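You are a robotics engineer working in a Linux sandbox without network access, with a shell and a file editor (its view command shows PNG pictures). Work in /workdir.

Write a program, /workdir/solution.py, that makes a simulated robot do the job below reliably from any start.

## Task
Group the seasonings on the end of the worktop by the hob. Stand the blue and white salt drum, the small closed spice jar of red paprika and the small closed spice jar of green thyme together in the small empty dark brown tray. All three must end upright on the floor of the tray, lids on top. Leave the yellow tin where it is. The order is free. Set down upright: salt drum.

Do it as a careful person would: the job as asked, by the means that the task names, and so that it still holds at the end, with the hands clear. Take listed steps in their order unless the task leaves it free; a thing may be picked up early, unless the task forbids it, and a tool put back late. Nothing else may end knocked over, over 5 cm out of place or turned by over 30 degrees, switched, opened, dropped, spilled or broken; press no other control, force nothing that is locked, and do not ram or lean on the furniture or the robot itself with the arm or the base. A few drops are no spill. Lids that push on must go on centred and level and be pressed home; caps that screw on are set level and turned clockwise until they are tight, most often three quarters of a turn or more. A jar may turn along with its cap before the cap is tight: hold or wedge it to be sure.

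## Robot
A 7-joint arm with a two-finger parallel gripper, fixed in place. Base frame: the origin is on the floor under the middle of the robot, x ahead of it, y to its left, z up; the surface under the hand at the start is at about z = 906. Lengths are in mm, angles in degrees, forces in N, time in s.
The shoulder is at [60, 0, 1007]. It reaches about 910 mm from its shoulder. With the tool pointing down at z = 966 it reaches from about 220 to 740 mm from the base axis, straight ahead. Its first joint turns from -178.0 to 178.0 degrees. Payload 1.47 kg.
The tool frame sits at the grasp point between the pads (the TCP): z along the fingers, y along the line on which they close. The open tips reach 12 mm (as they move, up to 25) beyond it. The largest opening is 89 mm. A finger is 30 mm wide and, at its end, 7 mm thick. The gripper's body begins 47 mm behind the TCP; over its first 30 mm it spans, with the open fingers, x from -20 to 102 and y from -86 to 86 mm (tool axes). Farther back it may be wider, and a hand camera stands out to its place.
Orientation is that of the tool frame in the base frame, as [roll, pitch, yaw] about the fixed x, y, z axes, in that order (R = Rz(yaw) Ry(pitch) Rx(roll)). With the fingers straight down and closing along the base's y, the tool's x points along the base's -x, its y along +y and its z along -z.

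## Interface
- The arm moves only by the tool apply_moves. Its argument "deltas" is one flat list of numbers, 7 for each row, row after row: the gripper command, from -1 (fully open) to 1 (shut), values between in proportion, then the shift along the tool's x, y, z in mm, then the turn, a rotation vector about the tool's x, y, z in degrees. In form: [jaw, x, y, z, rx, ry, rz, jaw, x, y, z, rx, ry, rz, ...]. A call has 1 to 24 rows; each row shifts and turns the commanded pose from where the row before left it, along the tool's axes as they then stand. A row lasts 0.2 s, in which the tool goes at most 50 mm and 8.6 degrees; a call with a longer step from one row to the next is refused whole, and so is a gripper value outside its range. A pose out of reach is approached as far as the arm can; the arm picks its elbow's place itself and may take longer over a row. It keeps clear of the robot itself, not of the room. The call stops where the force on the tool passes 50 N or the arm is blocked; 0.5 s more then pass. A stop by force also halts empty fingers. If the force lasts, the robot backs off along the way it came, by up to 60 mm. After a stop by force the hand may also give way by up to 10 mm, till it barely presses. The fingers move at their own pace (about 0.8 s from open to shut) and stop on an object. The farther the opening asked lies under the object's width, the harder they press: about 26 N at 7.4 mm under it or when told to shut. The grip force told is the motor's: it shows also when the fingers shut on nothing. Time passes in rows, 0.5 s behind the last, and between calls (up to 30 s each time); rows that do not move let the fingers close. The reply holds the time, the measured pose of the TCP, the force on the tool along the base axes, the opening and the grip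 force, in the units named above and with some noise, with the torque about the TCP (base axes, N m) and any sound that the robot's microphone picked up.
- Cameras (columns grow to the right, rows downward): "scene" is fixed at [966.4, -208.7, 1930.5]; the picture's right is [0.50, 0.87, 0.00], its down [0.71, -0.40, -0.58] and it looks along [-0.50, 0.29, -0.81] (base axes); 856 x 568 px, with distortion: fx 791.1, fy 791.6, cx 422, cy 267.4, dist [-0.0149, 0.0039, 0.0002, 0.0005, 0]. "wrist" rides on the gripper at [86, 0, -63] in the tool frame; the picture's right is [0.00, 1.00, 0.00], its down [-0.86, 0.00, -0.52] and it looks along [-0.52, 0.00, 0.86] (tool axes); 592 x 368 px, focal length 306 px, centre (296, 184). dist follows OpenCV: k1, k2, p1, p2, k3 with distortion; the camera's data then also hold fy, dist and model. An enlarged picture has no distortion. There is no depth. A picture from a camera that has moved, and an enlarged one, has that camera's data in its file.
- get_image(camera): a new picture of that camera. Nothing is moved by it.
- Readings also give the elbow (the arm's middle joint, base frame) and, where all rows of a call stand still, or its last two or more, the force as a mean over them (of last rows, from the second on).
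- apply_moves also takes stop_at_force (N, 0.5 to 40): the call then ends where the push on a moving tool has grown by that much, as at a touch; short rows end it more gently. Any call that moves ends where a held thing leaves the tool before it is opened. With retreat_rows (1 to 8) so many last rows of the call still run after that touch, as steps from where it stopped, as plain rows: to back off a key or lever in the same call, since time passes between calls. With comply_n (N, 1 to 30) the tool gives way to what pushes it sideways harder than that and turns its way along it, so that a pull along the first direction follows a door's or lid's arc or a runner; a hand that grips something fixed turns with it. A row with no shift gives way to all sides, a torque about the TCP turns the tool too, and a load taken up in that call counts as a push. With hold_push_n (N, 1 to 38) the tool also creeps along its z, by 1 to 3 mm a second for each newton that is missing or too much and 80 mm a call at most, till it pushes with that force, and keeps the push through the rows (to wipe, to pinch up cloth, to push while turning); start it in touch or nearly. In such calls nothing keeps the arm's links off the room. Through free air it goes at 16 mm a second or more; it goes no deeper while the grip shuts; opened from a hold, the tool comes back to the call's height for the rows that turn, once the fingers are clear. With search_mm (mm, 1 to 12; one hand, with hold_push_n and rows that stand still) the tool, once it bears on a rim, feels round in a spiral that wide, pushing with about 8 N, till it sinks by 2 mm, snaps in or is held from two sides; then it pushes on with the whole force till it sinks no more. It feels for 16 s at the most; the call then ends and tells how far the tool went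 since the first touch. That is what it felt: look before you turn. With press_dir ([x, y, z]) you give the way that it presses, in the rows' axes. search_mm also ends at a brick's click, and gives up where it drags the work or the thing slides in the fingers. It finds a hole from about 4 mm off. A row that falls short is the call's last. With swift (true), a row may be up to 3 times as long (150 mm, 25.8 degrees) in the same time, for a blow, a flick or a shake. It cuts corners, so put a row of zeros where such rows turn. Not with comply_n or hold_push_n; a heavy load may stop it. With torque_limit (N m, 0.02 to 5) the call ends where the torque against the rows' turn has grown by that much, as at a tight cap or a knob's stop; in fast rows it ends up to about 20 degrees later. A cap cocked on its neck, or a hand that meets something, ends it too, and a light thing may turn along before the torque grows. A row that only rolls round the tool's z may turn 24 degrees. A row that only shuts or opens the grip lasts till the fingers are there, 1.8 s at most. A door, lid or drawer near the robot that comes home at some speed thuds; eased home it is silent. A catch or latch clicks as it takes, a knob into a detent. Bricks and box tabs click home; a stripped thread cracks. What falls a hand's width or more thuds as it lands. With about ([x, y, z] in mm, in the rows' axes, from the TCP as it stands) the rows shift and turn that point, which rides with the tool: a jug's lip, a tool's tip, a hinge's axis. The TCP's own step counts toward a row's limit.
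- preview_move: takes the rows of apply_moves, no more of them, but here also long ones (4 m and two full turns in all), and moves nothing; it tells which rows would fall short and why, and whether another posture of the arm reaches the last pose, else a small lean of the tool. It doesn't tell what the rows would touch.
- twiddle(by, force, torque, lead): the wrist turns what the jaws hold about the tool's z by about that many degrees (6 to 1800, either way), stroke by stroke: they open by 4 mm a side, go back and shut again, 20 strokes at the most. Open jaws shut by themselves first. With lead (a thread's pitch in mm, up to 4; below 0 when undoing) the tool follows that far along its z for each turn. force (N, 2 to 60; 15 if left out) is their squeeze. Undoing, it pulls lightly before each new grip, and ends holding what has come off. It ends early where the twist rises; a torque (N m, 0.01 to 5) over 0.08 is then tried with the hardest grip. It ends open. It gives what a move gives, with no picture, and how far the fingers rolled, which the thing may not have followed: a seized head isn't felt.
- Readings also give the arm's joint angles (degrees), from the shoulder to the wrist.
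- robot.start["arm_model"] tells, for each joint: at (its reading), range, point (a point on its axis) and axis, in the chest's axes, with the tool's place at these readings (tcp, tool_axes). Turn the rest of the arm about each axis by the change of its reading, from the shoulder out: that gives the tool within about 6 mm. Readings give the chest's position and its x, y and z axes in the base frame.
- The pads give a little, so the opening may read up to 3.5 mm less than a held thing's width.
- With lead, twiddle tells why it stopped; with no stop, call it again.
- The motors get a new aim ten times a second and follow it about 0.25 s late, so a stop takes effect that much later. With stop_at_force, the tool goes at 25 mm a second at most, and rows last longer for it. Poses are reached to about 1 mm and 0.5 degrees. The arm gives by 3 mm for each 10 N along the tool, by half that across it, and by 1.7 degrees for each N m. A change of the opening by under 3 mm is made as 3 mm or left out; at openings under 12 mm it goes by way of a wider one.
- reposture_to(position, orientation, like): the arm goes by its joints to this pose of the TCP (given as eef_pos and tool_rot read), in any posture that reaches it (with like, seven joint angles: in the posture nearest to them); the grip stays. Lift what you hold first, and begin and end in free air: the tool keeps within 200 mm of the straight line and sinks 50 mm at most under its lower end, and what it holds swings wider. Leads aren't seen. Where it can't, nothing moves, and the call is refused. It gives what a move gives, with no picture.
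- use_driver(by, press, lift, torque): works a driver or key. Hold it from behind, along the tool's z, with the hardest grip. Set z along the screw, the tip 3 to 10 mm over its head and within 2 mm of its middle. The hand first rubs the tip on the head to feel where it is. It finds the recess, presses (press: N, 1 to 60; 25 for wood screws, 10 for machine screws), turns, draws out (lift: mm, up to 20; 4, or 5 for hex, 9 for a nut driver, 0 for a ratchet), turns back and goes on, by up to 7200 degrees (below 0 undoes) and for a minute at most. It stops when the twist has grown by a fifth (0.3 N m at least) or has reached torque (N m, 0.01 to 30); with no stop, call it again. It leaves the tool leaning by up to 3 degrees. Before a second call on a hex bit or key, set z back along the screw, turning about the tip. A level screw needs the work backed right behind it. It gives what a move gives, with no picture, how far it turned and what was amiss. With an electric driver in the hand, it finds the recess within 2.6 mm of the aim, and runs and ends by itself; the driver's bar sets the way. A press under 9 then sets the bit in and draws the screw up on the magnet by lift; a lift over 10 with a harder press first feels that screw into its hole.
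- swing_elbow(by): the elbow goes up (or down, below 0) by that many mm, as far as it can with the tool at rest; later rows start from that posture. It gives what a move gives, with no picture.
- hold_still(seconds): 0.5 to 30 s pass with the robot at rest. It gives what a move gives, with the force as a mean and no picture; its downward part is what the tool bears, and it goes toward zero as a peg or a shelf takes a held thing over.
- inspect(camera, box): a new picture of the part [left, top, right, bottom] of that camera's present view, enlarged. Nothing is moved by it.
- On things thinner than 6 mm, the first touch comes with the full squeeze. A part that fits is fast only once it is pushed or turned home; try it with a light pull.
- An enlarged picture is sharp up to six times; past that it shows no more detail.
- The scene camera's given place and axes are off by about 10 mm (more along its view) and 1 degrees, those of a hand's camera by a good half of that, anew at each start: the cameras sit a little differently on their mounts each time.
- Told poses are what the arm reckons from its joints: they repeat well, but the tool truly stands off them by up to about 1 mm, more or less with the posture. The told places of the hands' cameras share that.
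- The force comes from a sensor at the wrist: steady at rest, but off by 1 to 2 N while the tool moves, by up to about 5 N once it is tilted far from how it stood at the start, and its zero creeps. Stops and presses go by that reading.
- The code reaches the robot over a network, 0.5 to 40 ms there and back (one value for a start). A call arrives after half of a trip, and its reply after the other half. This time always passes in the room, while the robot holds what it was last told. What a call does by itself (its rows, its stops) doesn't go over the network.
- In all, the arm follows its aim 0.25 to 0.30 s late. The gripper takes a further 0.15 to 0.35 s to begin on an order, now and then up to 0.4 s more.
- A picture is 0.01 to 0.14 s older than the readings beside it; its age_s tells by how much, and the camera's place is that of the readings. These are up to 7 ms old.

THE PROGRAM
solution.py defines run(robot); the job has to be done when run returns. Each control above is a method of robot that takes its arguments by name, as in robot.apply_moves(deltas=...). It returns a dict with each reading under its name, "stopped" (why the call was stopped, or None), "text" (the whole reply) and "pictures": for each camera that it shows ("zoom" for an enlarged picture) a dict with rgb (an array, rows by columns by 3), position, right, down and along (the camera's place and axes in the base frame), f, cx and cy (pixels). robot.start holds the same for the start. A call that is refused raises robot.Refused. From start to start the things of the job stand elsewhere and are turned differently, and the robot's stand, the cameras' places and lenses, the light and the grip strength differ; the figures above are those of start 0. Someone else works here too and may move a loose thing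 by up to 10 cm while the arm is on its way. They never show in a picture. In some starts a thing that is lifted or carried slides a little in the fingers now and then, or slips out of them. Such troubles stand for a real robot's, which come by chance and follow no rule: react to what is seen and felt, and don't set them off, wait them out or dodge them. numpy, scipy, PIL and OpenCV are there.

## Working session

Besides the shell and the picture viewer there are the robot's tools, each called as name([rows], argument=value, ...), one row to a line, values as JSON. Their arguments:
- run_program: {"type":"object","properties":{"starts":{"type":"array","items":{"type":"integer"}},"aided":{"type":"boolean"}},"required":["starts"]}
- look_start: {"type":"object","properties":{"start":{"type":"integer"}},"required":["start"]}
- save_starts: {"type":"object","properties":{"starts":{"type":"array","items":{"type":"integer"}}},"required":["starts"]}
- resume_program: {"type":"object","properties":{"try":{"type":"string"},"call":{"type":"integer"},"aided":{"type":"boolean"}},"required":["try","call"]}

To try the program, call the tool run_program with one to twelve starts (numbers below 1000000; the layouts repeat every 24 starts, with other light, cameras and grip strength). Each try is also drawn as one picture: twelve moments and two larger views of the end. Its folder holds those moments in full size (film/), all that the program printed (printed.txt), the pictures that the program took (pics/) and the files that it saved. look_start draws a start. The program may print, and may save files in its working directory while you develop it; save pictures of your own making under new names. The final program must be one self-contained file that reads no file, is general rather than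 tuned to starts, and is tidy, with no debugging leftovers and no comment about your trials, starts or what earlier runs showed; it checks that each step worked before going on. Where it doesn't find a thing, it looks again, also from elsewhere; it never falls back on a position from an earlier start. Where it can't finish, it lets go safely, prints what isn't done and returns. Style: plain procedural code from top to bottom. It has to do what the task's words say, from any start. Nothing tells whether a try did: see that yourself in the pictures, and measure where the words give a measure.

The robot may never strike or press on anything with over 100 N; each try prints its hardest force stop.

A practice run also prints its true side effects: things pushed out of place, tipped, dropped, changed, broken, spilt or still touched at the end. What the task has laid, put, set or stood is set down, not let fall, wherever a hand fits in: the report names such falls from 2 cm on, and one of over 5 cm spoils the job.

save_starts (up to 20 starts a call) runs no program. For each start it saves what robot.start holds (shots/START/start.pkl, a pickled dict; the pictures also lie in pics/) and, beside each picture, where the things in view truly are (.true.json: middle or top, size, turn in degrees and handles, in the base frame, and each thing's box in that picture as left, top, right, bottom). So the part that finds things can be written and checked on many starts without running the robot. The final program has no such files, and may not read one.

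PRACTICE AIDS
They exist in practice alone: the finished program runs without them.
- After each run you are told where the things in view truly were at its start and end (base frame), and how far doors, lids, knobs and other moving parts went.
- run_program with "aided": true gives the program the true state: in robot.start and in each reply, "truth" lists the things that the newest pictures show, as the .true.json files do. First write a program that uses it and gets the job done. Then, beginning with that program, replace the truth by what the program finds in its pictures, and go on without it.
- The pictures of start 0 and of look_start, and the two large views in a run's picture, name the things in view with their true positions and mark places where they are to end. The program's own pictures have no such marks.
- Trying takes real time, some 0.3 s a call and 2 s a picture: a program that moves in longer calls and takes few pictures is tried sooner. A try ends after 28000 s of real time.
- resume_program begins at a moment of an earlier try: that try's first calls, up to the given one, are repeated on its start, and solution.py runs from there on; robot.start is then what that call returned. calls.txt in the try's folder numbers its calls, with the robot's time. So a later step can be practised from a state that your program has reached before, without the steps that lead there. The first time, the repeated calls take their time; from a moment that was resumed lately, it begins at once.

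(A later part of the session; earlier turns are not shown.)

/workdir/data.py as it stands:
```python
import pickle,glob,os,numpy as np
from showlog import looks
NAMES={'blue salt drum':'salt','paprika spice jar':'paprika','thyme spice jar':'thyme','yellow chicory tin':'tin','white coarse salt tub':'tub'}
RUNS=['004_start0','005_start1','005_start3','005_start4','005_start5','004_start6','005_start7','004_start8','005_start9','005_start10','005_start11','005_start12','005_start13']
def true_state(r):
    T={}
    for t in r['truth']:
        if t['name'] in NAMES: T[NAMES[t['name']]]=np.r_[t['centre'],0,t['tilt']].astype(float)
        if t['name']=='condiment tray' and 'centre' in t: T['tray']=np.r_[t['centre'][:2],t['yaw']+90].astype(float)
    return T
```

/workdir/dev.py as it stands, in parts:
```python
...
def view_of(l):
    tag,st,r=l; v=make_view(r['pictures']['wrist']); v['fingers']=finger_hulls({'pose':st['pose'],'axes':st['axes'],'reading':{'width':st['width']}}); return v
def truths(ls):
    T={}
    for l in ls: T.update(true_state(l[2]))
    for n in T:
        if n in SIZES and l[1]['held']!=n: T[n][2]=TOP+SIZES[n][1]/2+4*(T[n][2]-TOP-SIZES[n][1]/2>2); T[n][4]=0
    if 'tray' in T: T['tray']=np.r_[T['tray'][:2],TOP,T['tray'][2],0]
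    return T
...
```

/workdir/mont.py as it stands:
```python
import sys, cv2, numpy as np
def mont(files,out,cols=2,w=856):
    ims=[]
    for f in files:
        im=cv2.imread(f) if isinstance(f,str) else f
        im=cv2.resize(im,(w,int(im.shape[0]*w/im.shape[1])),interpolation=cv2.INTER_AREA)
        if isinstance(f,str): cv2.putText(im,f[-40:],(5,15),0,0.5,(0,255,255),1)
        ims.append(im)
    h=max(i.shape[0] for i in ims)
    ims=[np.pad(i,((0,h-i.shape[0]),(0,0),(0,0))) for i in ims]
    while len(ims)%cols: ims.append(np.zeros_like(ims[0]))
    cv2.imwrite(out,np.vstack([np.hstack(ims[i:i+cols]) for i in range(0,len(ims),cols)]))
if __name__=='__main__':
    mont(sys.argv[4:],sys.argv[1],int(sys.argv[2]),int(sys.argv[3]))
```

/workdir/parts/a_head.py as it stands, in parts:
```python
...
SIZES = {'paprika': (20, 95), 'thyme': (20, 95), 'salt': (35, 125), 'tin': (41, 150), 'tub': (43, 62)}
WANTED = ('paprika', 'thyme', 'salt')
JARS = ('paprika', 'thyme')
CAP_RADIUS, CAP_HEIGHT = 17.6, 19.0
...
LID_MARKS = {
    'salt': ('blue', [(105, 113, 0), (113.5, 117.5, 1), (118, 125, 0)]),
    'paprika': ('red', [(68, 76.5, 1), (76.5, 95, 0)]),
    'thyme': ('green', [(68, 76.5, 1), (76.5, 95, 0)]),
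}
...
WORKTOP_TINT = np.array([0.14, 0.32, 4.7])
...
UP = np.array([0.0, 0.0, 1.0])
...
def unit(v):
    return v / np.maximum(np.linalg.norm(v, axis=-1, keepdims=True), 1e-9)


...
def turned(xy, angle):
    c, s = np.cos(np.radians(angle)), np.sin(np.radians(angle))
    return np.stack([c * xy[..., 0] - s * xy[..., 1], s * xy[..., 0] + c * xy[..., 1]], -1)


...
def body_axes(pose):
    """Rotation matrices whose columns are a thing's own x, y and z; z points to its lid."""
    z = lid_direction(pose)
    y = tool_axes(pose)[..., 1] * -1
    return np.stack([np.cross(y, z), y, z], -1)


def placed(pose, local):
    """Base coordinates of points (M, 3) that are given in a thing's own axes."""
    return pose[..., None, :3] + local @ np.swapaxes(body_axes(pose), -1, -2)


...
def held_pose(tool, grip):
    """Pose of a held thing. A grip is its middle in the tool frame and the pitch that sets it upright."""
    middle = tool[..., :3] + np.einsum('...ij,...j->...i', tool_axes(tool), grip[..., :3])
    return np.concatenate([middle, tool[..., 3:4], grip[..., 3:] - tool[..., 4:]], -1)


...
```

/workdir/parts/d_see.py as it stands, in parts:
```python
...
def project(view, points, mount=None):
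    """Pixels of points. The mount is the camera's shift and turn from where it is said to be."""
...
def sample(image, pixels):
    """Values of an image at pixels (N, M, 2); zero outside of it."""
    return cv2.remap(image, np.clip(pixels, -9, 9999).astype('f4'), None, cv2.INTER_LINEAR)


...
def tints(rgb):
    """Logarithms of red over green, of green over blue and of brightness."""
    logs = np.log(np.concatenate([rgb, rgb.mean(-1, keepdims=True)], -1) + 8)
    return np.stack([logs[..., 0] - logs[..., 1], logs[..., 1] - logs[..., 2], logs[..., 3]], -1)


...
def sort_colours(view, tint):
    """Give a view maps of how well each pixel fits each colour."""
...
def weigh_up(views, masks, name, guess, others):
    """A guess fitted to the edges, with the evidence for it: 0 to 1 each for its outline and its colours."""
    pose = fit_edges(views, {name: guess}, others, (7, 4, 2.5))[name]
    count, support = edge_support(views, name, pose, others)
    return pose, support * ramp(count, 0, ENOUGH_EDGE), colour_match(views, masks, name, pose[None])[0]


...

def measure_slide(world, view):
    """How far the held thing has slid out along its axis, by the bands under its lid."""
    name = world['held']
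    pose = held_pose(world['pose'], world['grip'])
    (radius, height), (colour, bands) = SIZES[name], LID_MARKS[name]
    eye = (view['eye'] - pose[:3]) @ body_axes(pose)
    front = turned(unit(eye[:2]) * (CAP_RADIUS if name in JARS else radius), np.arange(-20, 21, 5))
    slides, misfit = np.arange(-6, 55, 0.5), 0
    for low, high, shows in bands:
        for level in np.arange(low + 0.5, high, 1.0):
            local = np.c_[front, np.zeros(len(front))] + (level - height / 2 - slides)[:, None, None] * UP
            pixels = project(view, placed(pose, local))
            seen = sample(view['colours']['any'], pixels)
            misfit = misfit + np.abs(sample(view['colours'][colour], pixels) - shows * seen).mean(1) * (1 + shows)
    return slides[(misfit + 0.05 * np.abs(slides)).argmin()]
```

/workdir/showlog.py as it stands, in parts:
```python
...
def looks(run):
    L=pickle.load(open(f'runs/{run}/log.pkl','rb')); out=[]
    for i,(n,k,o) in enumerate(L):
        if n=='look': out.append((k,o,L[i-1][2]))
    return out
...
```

```bash
cd /workdir && sed -i 's/pose = fit_edges(views, {name: guess}, others, (7, 4, 2.5))\[name\]/pose = fit_edges(views, {name: guess}, others, (14, 7, 4, 2.5)[len(views) == 1:])[name]/' parts/d_see.py && python t15.py | grep -v '  end' | cut -c1-200 | sed 's/sal(.*tub(/tub(/' 
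cat > t16.py <<'EOF'
from dev import *
import dev,copy
SV=pickle.load(open('tmp/survey2.pkl','rb')); rng=np.random.default_rng(0); R=[]
for run in RUNS:
    LL=looks(run); w=copy.deepcopy(SV[run])
    for i,l in enumerate(LL):
        tag=l[0].split(); st=l[1]
        if tag[0]=='around':
            T=truths([l]); grip=np.r_[st['axes'].T@(T[tag[1]][:3]+[*rng.normal(0,1.2,2),0]-st['pose'][:3]),st['pose'][4]]; grip[1]=0
        if tag[0] not in('lifted','over','down'): continue
        n=tag[1]; v=view_of(l); v['mount']=w['mount']; sort_colours(v,w['tint']); tr=true_state(l[2])[n]
        w.update(held=n,grip=grip,pose=st['pose']); t0=time.time(); s=measure_slide(w,v); true=held_pose(st['pose'],grip)[2]-tr[2]
        R.append((tag[0],run,i,n,true,s,time.time()-t0))
        if abs(s-true)>3.5: print(*R[-1][:4],np.round(R[-1][4:6],1),st['width'],grip.round(),tr[4])
for n in WANTED:
    a=np.array([r[4:] for r in R if r[3]==n]); print(n,len(a),np.percentile(a[:,1]-a[:,0],[0,10,50,90,100]).round(1),a[:,2].max())
EOF
python t16.py
```

```text
004_start0 [] [ 3.1 -0.2  0.1  0.  -0.5  0.2] 11.6
     tub(2) 1.00,0.85/0.25,0.80 pap(2) 0.90,0.76/0.47,0.45 thy(2) 0.76,0.69/0.47,0.45 tra(2) 0.89,0.94/0.49,0.81
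005_start1 [] [-0.1  0.7  0.6 -0.  -0.1  0.2] 11.1
     tub(2) 0.99,0.82 pap(2) 0.95,0.75/0.00,0.42 thy(2) 0.80,0.80/0.00,0.42 tra(2) 0.90,0.92/0.41,0.76
005_start3 [] [-1.6  0.2  0.7 -0.   0.2  0. ] 11.8
     tub(2) 0.93,0.74/0.09,0.73 pap(2) 0.96,0.76/0.01,0.39 thy(2) 0.79,0.82 tra(2) 0.98,0.91/0.63,0.80
005_start4 [] [-1.2 -1.7  1.3 -0.3  0.1  0.4] 11.6
     tub(7) 0.98,0.68/0.07,0.76 pap(2) 0.95,0.72 thy(2) 0.74,0.85 tra(2) 0.97,0.96/0.53,0.82
005_start5 [] [ 1.5  0.1  1.1 -0.  -0.2  0.2] 10.8
     tub(2) 0.90,0.64/0.35,0.64 pap(2) 0.90,0.64/0.10,0.37 thy(2) 0.81,0.77 tra(2) 0.95,0.93/0.29,0.79
004_start6 [] [ 1.  -0.2 -0.4 -0.1 -0.1  0.2] 10.7
     tub(2) 0.96,0.73 pap(2) 0.91,0.73/0.26,0.48 thy(2) 0.75,0.81 tra(2) 0.90,0.96/0.46,0.84
005_start7 [] [-0.6 -1.3 -0.1 -0.2  0.1  0.6] 11.5
     tub(5) 0.90,0.70/0.05,0.75 pap(2) 0.96,0.87 thy(2) 0.79,0.78 tra(2) 0.99,0.98/0.50,0.85
004_start8 [] [-0.6 -2.   0.  -0.4  0.1  0.1] 11.6
     tub(2) 1.00,0.85 pap(2) 0.94,0.62/0.28,0.39 thy(2) 0.71,0.77/0.28,0.39 tra(2) 0.92,0.94/0.60,0.86
005_start9 [] [ 1.7 -0.5  0.2 -0.1 -0.3 -0.1] 11.9
     tub(2) 0.85,0.65/0.28,0.58 pap(2) 0.92,0.67/0.36,0.58 thy(2) 0.76,0.82 tra(2) 0.98,0.93/0.49,0.82
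005_start10 [] [ 1.3 -2.2 -1.9 -0.2 -0.2  0.5] 11.5
     tub(2) 0.99,0.75/0.19,0.62 pap(2) 0.98,0.70/0.21,0.33 thy(2) 0.78,0.83 tra(2) 0.94,0.97/0.59,0.86
005_start11 [] [-0.1  0.7  1.3  0.1  0.   0.1] 11.0
     tub(2) 1.00,0.78 pap(2) 0.92,0.59/0.13,0.33 thy(2) 0.75,0.67/0.13,0.33 tra(2) 0.85,0.97/0.55,0.85
005_start12 [] [-0.7  0.8  0.4  0.1  0.1  0. ] 14.7
     tub(2) 1.00,0.90/0.21,0.77 pap(2) 0.95,0.69/0.22,0.39 thy(6) 0.65,0.76/0.49,0.74L tra(2) 0.84,0.90/0.68,0.81
005_start13 [] [-1.4  0.3 -0.2 -0.   0.3 -0. ] 11.4
     tub(2) 1.00,0.80 pap(2) 0.97,0.82 thy(2) 0.81,0.77/0.28,0.40 tra(2) 0.99,0.92/0.53,0.82
lifted 005_start4 6 paprika [-0.1  4.5] 39.6 [-4.  0. 16. 12.] 0.0
over 005_start4 7 paprika [0.3 4.5] 39.6 [-4.  0. 16. 12.] 0.0
down 005_start4 8 paprika [-0.4  5. ] 39.6 [-4.  0. 16. 12.] 1.0
lifted 005_start4 12 thyme [-0.  28.5] 39.6 [  0.   0.   7. -12.] 0.0
over 005_start4 13 thyme [ 0.2 21. ] 39.6 [  0.   0.   7. -12.] 0.0
lifted 005_start5 12 thyme [33.1 -1.5] 38.7 [  3.   0.   6. -12.] 2.0
lifted 005_start5 13 thyme [33.1 -1. ] 38.7 [  3.   0.   6. -12.] 2.0
over 005_start5 14 thyme [38.  -1.5] 36.4 [  3.   0.   6. -12.] 0.0
down 005_start5 15 thyme [37.2 -2. ] 36.4 [  3.   0.   6. -12.] 0.0
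over 005_start9 19 salt [ 3.2 -2. ] 67.1 [-7.  0. 31. 12.] 4.0
down 005_start9 20 salt [ 3.1 -2. ] 67.1 [-7.  0. 31. 12.] 3.0
lifted 005_start10 12 thyme [ 0.7 -3.5] 39.9 [  0.   0.   7. -12.] 1.0
over 005_start10 13 thyme [ 1.3 -3. ] 39.9 [  0.   0.   7. -12.] 0.0
paprika 41 [-2.4 -1.3  1.1  2.   5.4] 0.009431838989257812
thyme 39 [-39.5 -10.3  -0.3   3.1  28.5] 0.007704496383666992
salt 40 [-5.2 -2.4 -0.4  1.   2.2] 0.006381511688232422
```

```bash
cd /workdir && cat > t17.py <<'EOF'
from dev import *
SV=pickle.load(open('tmp/survey2.pkl','rb')); ims=[]
for run,i in (('005_start4',12),('005_start5',12),('005_start10',12),('005_start4',6)):
    l=looks(run)[i]; v=view_of(l); sort_colours(v,SV[run]['tint']); c=v['colours']
    ims.append((255*(v['rgb'][:200,170:420,::-1]/255)**0.7).astype('u1'))
    ims.append((255*np.dstack([c['dark'],c['green'],c['red']+c['white']*.5])[:200,170:420]).clip(0,255).astype('u1'))
    t=tints(cv2.GaussianBlur(v['rgb'],(0,0),.8))-SV[run]['tint']+WORKTOP_TINT*[1,1,0]
    print(run,i); print(t[0:130:10,286:306].mean(1).T.round(2))
mont(ims,'tmp/a.png',4,480)
EOF
python t17.py
```

```text
005_start4 12
[[ 0.15  0.15  0.15  0.15  0.15  0.16  0.16  0.13  0.1   0.1   0.11  0.11  0.11]
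 [ 0.31  0.32  0.33  0.34  0.35  0.36  0.36  0.32  0.27  0.27  0.28  0.28  0.28]
 [-0.12 -0.13 -0.14 -0.16 -0.18 -0.21 -0.22 -0.15 -0.   -0.   -0.04 -0.08 -0.11]]
005_start5 12
[[ 0.1   0.09  0.1   0.09  0.09  0.09  0.09  0.1   0.09  0.09  0.09  0.09  0.09]
 [ 0.23  0.23  0.23  0.23  0.24  0.23  0.24  0.23  0.25  0.26  0.25  0.26  0.24]
 [ 0.19  0.17  0.15  0.13  0.12  0.11  0.09  0.06  0.02 -0.02 -0.06 -0.14 -0.27]]
005_start10 12
[[ 0.17  0.18  0.17  0.17  0.17  0.16  0.16  0.15  0.15  0.15  0.14  0.13  0.13]
 [ 0.39  0.39  0.39  0.4   0.39  0.39  0.38  0.37  0.36  0.36  0.34  0.33  0.33]
 [ 0.03  0.03  0.02 -0.02 -0.05 -0.05 -0.06 -0.07 -0.1  -0.12 -0.12 -0.14 -0.16]]
005_start4 6
[[ 0.   -0.    0.   -0.    0.    0.01 -0.02 -0.02 -0.01  0.12  0.05  0.09  0.1 ]
 [ 0.08  0.07  0.08  0.08  0.07  0.04  0.12  0.13  0.13  0.14  0.16  0.11  0.13]
 [-0.39 -0.44 -0.47 -0.49 -0.53 -0.29 -0.24 -0.04  0.04 -0.14 -0.38 -0.02  0.09]]
```

View /workdir/tmp/a.png

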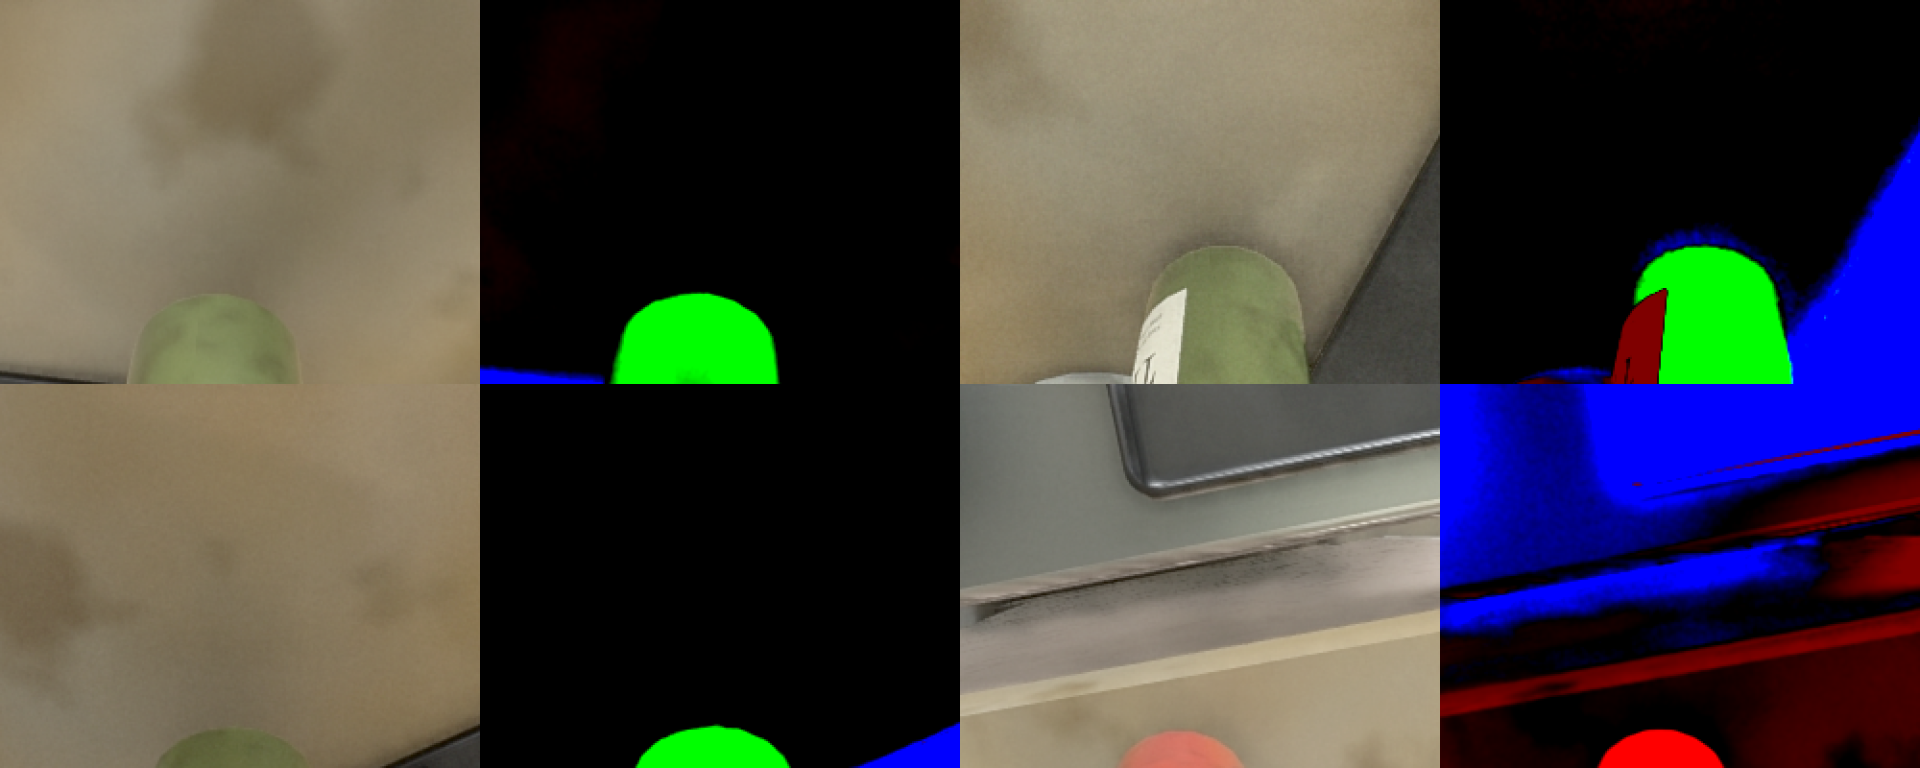

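```bash
cd /workdir && sed -i 's/\[:200,170:420/[168:,170:420/g; s/t\[0:130:10/t[230:368:10/' t17.py && python t17.py
```

```text
005_start4 12
[[-0.09 -0.08 -0.08 -0.09 -0.09 -0.09 -0.04 -0.04 -0.03 -0.02 -0.02 -0.01 -0.01 -0.02]
 [ 0.51  0.49  0.47  0.48  0.48  0.46  0.19  0.21  0.13  0.07  0.07  0.   -0.   -0.  ]
 [ 0.14  0.15  0.15  0.2   0.23  0.23  0.56  0.51  0.66  0.81  0.84  0.02  0.07  0.17]]
005_start5 12
[[-0.07 -0.09 -0.08 -0.09  0.    0.02  0.01  0.02  0.02  0.01  0.02  0.01  0.02  0.03]
 [ 0.5   0.49  0.45  0.43  0.14  0.07  0.06  0.07  0.05  0.05  0.04  0.07  0.1   0.1 ]
 [-0.15 -0.02 -0.02 -0.02 -0.69 -0.65 -0.63 -0.62 -0.58 -0.57 -0.55 -0.55 -0.45 -0.35]]
005_start10 12
[[-0.06 -0.05 -0.07 -0.07 -0.04 -0.05 -0.08 -0.08 -0.08 -0.09 -0.07 -0.05 -0.05 -0.05]
 [ 0.62  0.62  0.61  0.59  0.57  0.58  0.58  0.54  0.52  0.51  0.28  0.18  0.17  0.16]
 [-0.34 -0.37 -0.28 -0.27 -0.37 -0.31 -0.23 -0.18 -0.18 -0.16  0.11  0.26  0.27  0.3 ]]
005_start4 6
[[ 0.96  0.9   0.94  0.97  0.54 -0.01 -0.01 -0.01 -0.01 -0.01  0.    0.    0.01  0.01]
 [ 0.27  0.24  0.25  0.29  0.11  0.    0.   -0.   -0.    0.01  0.03  0.02  0.02  0.03]
 [ 0.23  0.28  0.31  0.26 -0.02 -0.27 -0.25 -0.23 -0.19 -0.16 -0.8  -0.88 -0.97 -1.  ]]
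```

View /workdir/tmp/a.png

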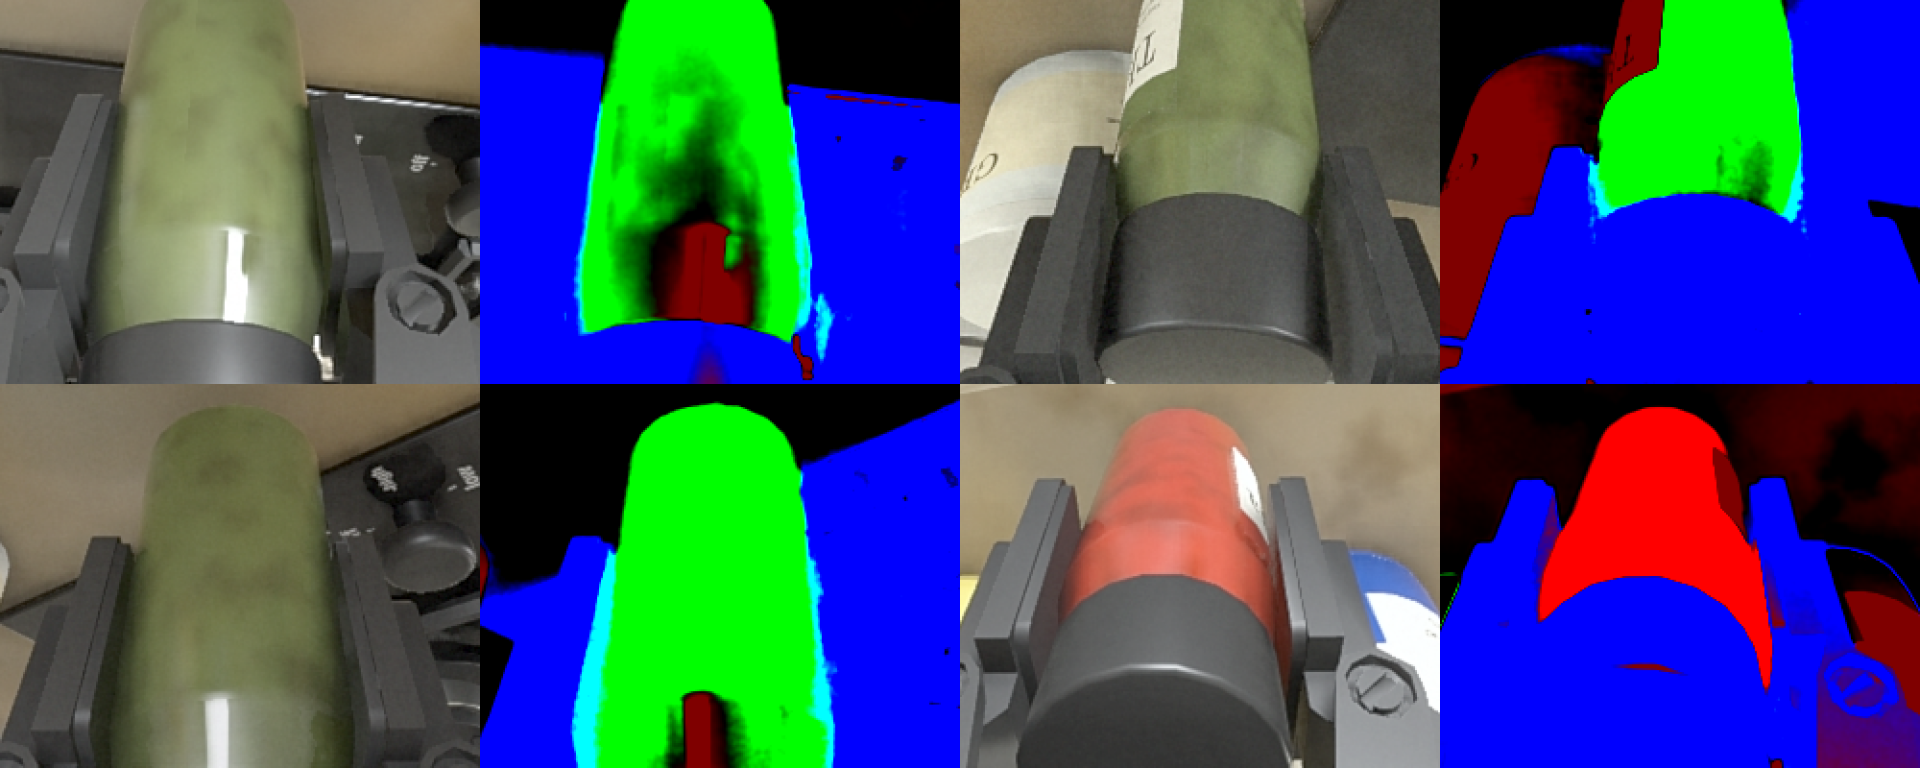

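```bash
cd /workdir && cat > t17.py <<'EOF'
from dev import *
SV=pickle.load(open('tmp/survey2.pkl','rb')); ims=[]
for run in RUNS:
  for l in looks(run):
    if l[0]!='over salt': continue
    v=view_of(l); sort_colours(v,SV[run]['tint']); c=v['colours']
    ims.append((255*(v['rgb'][88:,120:470,::-1]/255)**0.7).astype('u1'))
    ims.append((255*np.dstack([c['blue'],c['white']*.5,c['white']*.5])[88:,120:470]).clip(0,255).astype('u1')); break
mont(ims,'tmp/a.png',6,320)
EOF
python t17.py
```

```text
(no output)
```

View /workdir/tmp/a.png

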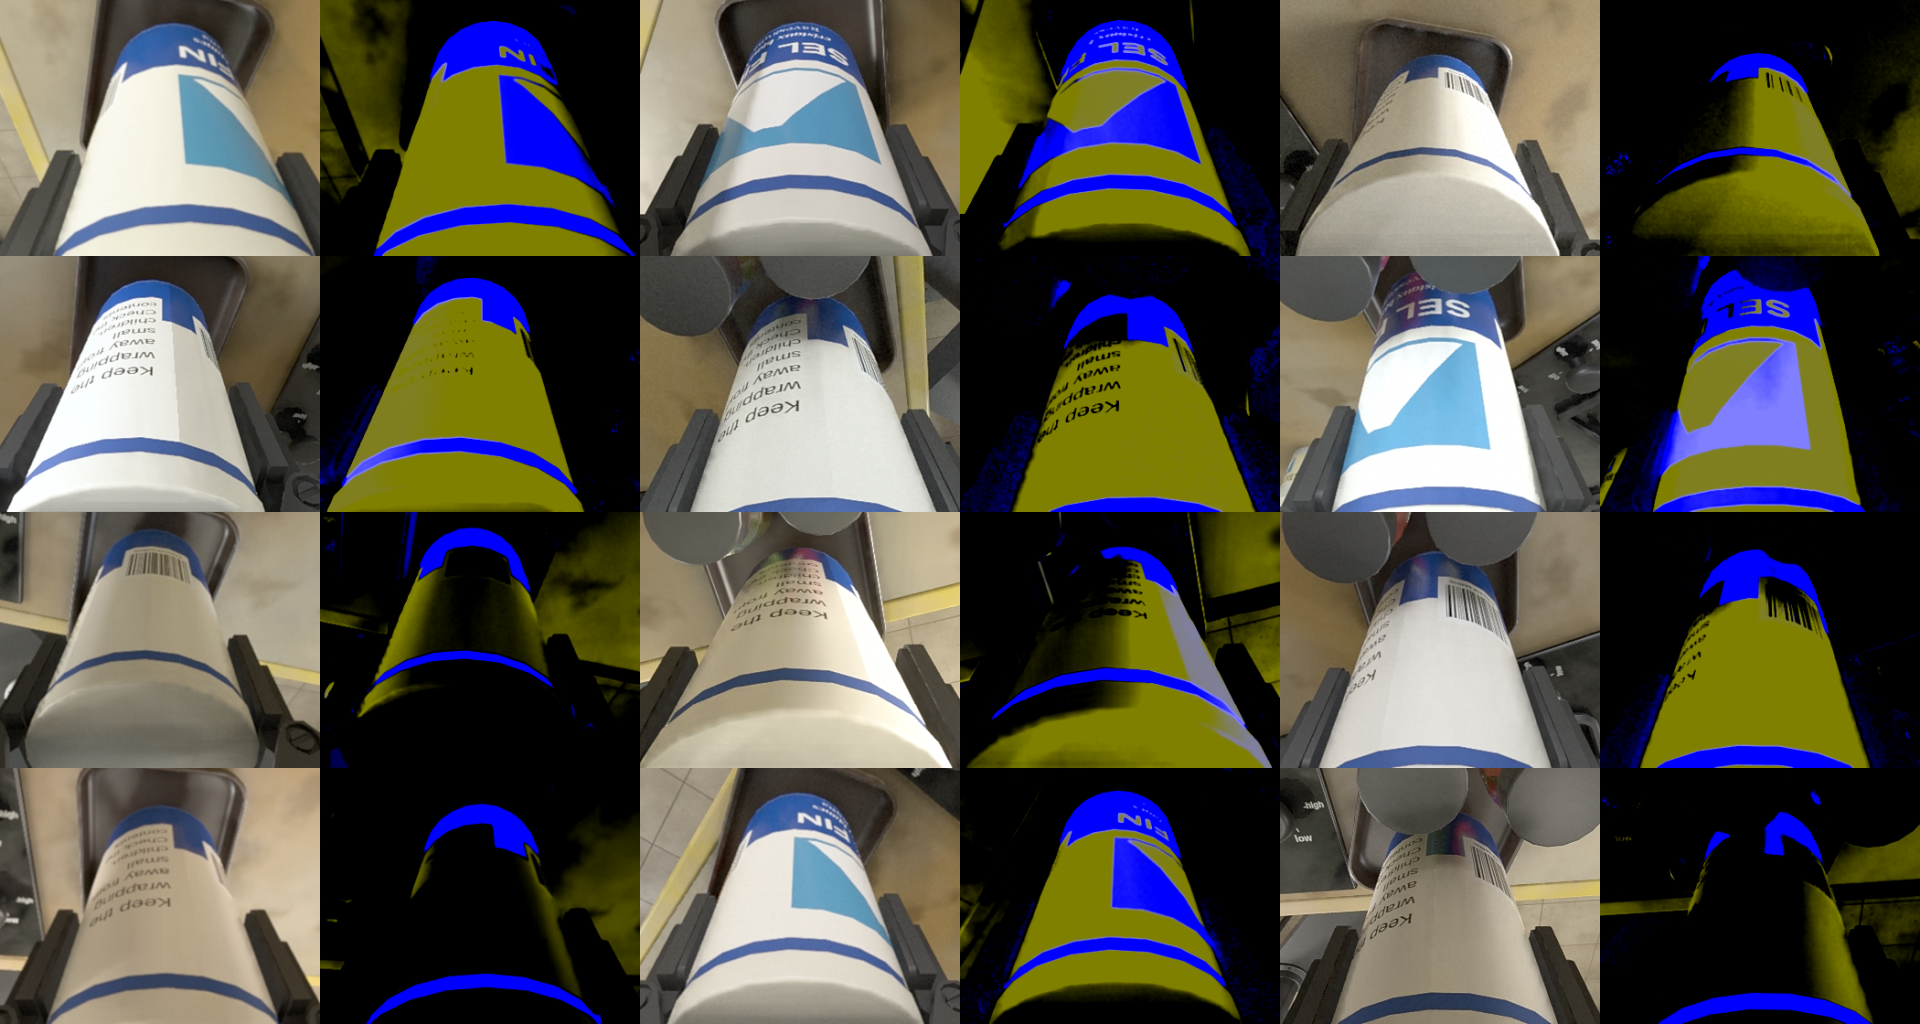

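```bash
cd /workdir && python - <<'EOF'
d=open('parts/d_see.py').read()
i=d.index('def measure_slide')
d=d[:i]+'''def measure_slide(world, view):
    """How far the held thing has slid out along its axis; a deep grip has the mark out of sight."""
    name = world['held']
    pose = held_pose(world['pose'], world['grip'])
    (radius, height), (colour, bands) = SIZES[name], LID_MARKS[name]
    eye = (view['eye'] - pose[:3]) @ body_axes(pose)
    front = turned(unit(eye[:2]) * (CAP_RADIUS if name in JARS else radius), np.arange(-30, 31, 5))
    levels, slides = np.arange(0.25, height + 6, 0.5), np.arange(-6, 50, 0.5)
    pixels = project(view, placed(pose, np.c_[front, np.zeros(len(front))] + (levels - height / 2)[:, None, None] * UP))
    marked, seen = (sample(view['colours'][key], pixels).mean(1) for key in (colour, 'any'))
    fit = 1
    for low, high, shows in bands:
        band = (levels + slides[:, None] > low) & (levels + slides[:, None] < high)
        share = band @ marked / (band @ seen + 1)
        fit = fit * (share if shows else 1 - share)
    return slides[fit.argmax()] if fit.max() > 0.45 else 0.0


'''
open('parts/d_see.py','w').write(d)
a=open('parts/a_head.py').read()
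a=a.replace("""    'salt': ('blue', [(105, 113, 0), (113.5, 117.5, 1), (118, 125, 0)]),
    'paprika': ('red', [(68, 76.5, 1), (76.5, 95, 0)]),
    'thyme': ('green', [(68, 76.5, 1), (76.5, 95, 0)]),""","""    'salt': ('blue', [(108, 113.5, 0), (113.5, 117.5, 1), (117.5, 123, 0)]),
    'paprika': ('dark', [(68, 76.5, 0), (76.5, 84, 1)]),
    'thyme': ('dark', [(68, 76.5, 0), (76.5, 84, 1)]),""")
open('parts/a_head.py','w').write(a)
EOF
python t16.py
```

```text
over 004_start0 13 thyme [28.9 32.5] 35.5 [ 1.  0. 19.  0.] 1.0
lifted 005_start4 6 paprika [-0.1  4. ] 39.6 [-4.  0. 16. 12.] 0.0
over 005_start4 7 paprika [0.3 4.5] 39.6 [-4.  0. 16. 12.] 0.0
down 005_start4 8 paprika [-0.4  5. ] 39.6 [-4.  0. 16. 12.] 1.0
down 005_start4 14 thyme [ 0.3 45.5] 39.6 [  0.   0.   7. -12.] 0.0
down 005_start5 15 thyme [37.2  0. ] 36.4 [  3.   0.   6. -12.] 0.0
down 005_start7 14 thyme [6.9 0. ] 39.6 [-2.  0.  7. 12.] 0.0
over 005_start9 19 salt [ 3.2 -2. ] 67.1 [-7.  0. 31. 12.] 4.0
down 005_start9 20 salt [ 3.1 -2. ] 67.1 [-7.  0. 31. 12.] 3.0
paprika 41 [-2.4 -1.3  0.7  2.   5.4] 0.006350994110107422
thyme 39 [-37.2  -1.5   0.2   3.1  45.2] 0.003070354461669922
salt 40 [-5.2 -2.7 -0.4  1.   2.2] 0.0024237632751464844
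```

```bash
cd /workdir && cat > t17.py <<'EOF'
from dev import *
SV=pickle.load(open('tmp/survey2.pkl','rb')); ims=[]
for run,i in (('005_start4',14),('005_start5',15),('005_start7',14),('005_start9',19)):
    l=looks(run)[i]; v=view_of(l); sort_colours(v,SV[run]['tint']); c=v['colours']
    ims.append((255*(v['rgb'][100:,150:440,::-1]/255)**0.7).astype('u1'))
    ims.append((255*np.dstack([c['dark'],c['green'],c['red']+c['white']*.5])[100:,150:440]).clip(0,255).astype('u1'))
    t=tints(cv2.GaussianBlur(v['rgb'],(0,0),.8))-SV[run]['tint']+WORKTOP_TINT*[1,1,0]
    print(run,i); print(t[170:368:14,286:306].mean(1).T.round(2))
mont(ims,'tmp/a.png',4,400)
EOF
python t17.py
```

```text
005_start4 14
[[ 0.8   0.78  0.72  0.02  0.01  0.01  0.    0.   -0.   -0.   -0.   -0.   -0.01 -0.01 -0.01]
 [ 0.18  0.18  0.16  0.02  0.02  0.02  0.02  0.02  0.02  0.02  0.01  0.02  0.01 -0.   -0.  ]
 [ 0.35  0.37  0.32 -0.28 -0.27 -0.25 -0.24 -0.2  -0.19 -0.18 -0.17 -0.15 -0.14  0.09  0.2 ]]
005_start5 15
[[-0.    0.   -0.   -0.   -0.   -0.01 -0.01  0.   -0.    0.   -0.02 -0.    0.01  0.02 -0.02]
 [ 0.05  0.04  0.03  0.02  0.05  0.05  0.08  0.06  0.05  0.01  0.02  0.07  0.08  0.08  0.  ]
 [-0.34 -0.33 -0.3  -0.35 -0.57 -0.61 -0.61 -0.57 -0.49 -0.63 -0.53 -0.55 -0.36 -0.13  0.85]]
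005_start7 14
[[ 0.22  0.02 -0.01 -0.01 -0.01 -0.01 -0.01 -0.02 -0.02 -0.02  0.02  0.16  0.14  0.11  0.07]
 [ 0.12  0.06  0.02  0.03  0.03  0.03  0.03  0.03  0.03  0.04  0.26  0.05  0.04  0.04  0.03]
 [-0.17 -0.16 -0.13 -0.28 -0.32 -0.36 -0.43 -0.51 -0.56 -0.58 -0.47 -1.04 -0.98 -0.94 -0.9 ]]
005_start9 19
[[ 0.09  0.1   0.07  0.04  0.05  0.04  0.05 -0.3   0.05  0.05  0.02  0.01  0.02  0.01  0.02]
 [ 0.13  0.16  0.18  0.12  0.12  0.12  0.12 -0.52  0.16  0.15  0.09  0.09  0.09  0.09  0.09]
 [ 0.29  0.01 -0.11  0.39  0.4   0.4   0.4  -0.57  0.32  0.34  0.6   0.54  0.52  0.48  0.45]]
```

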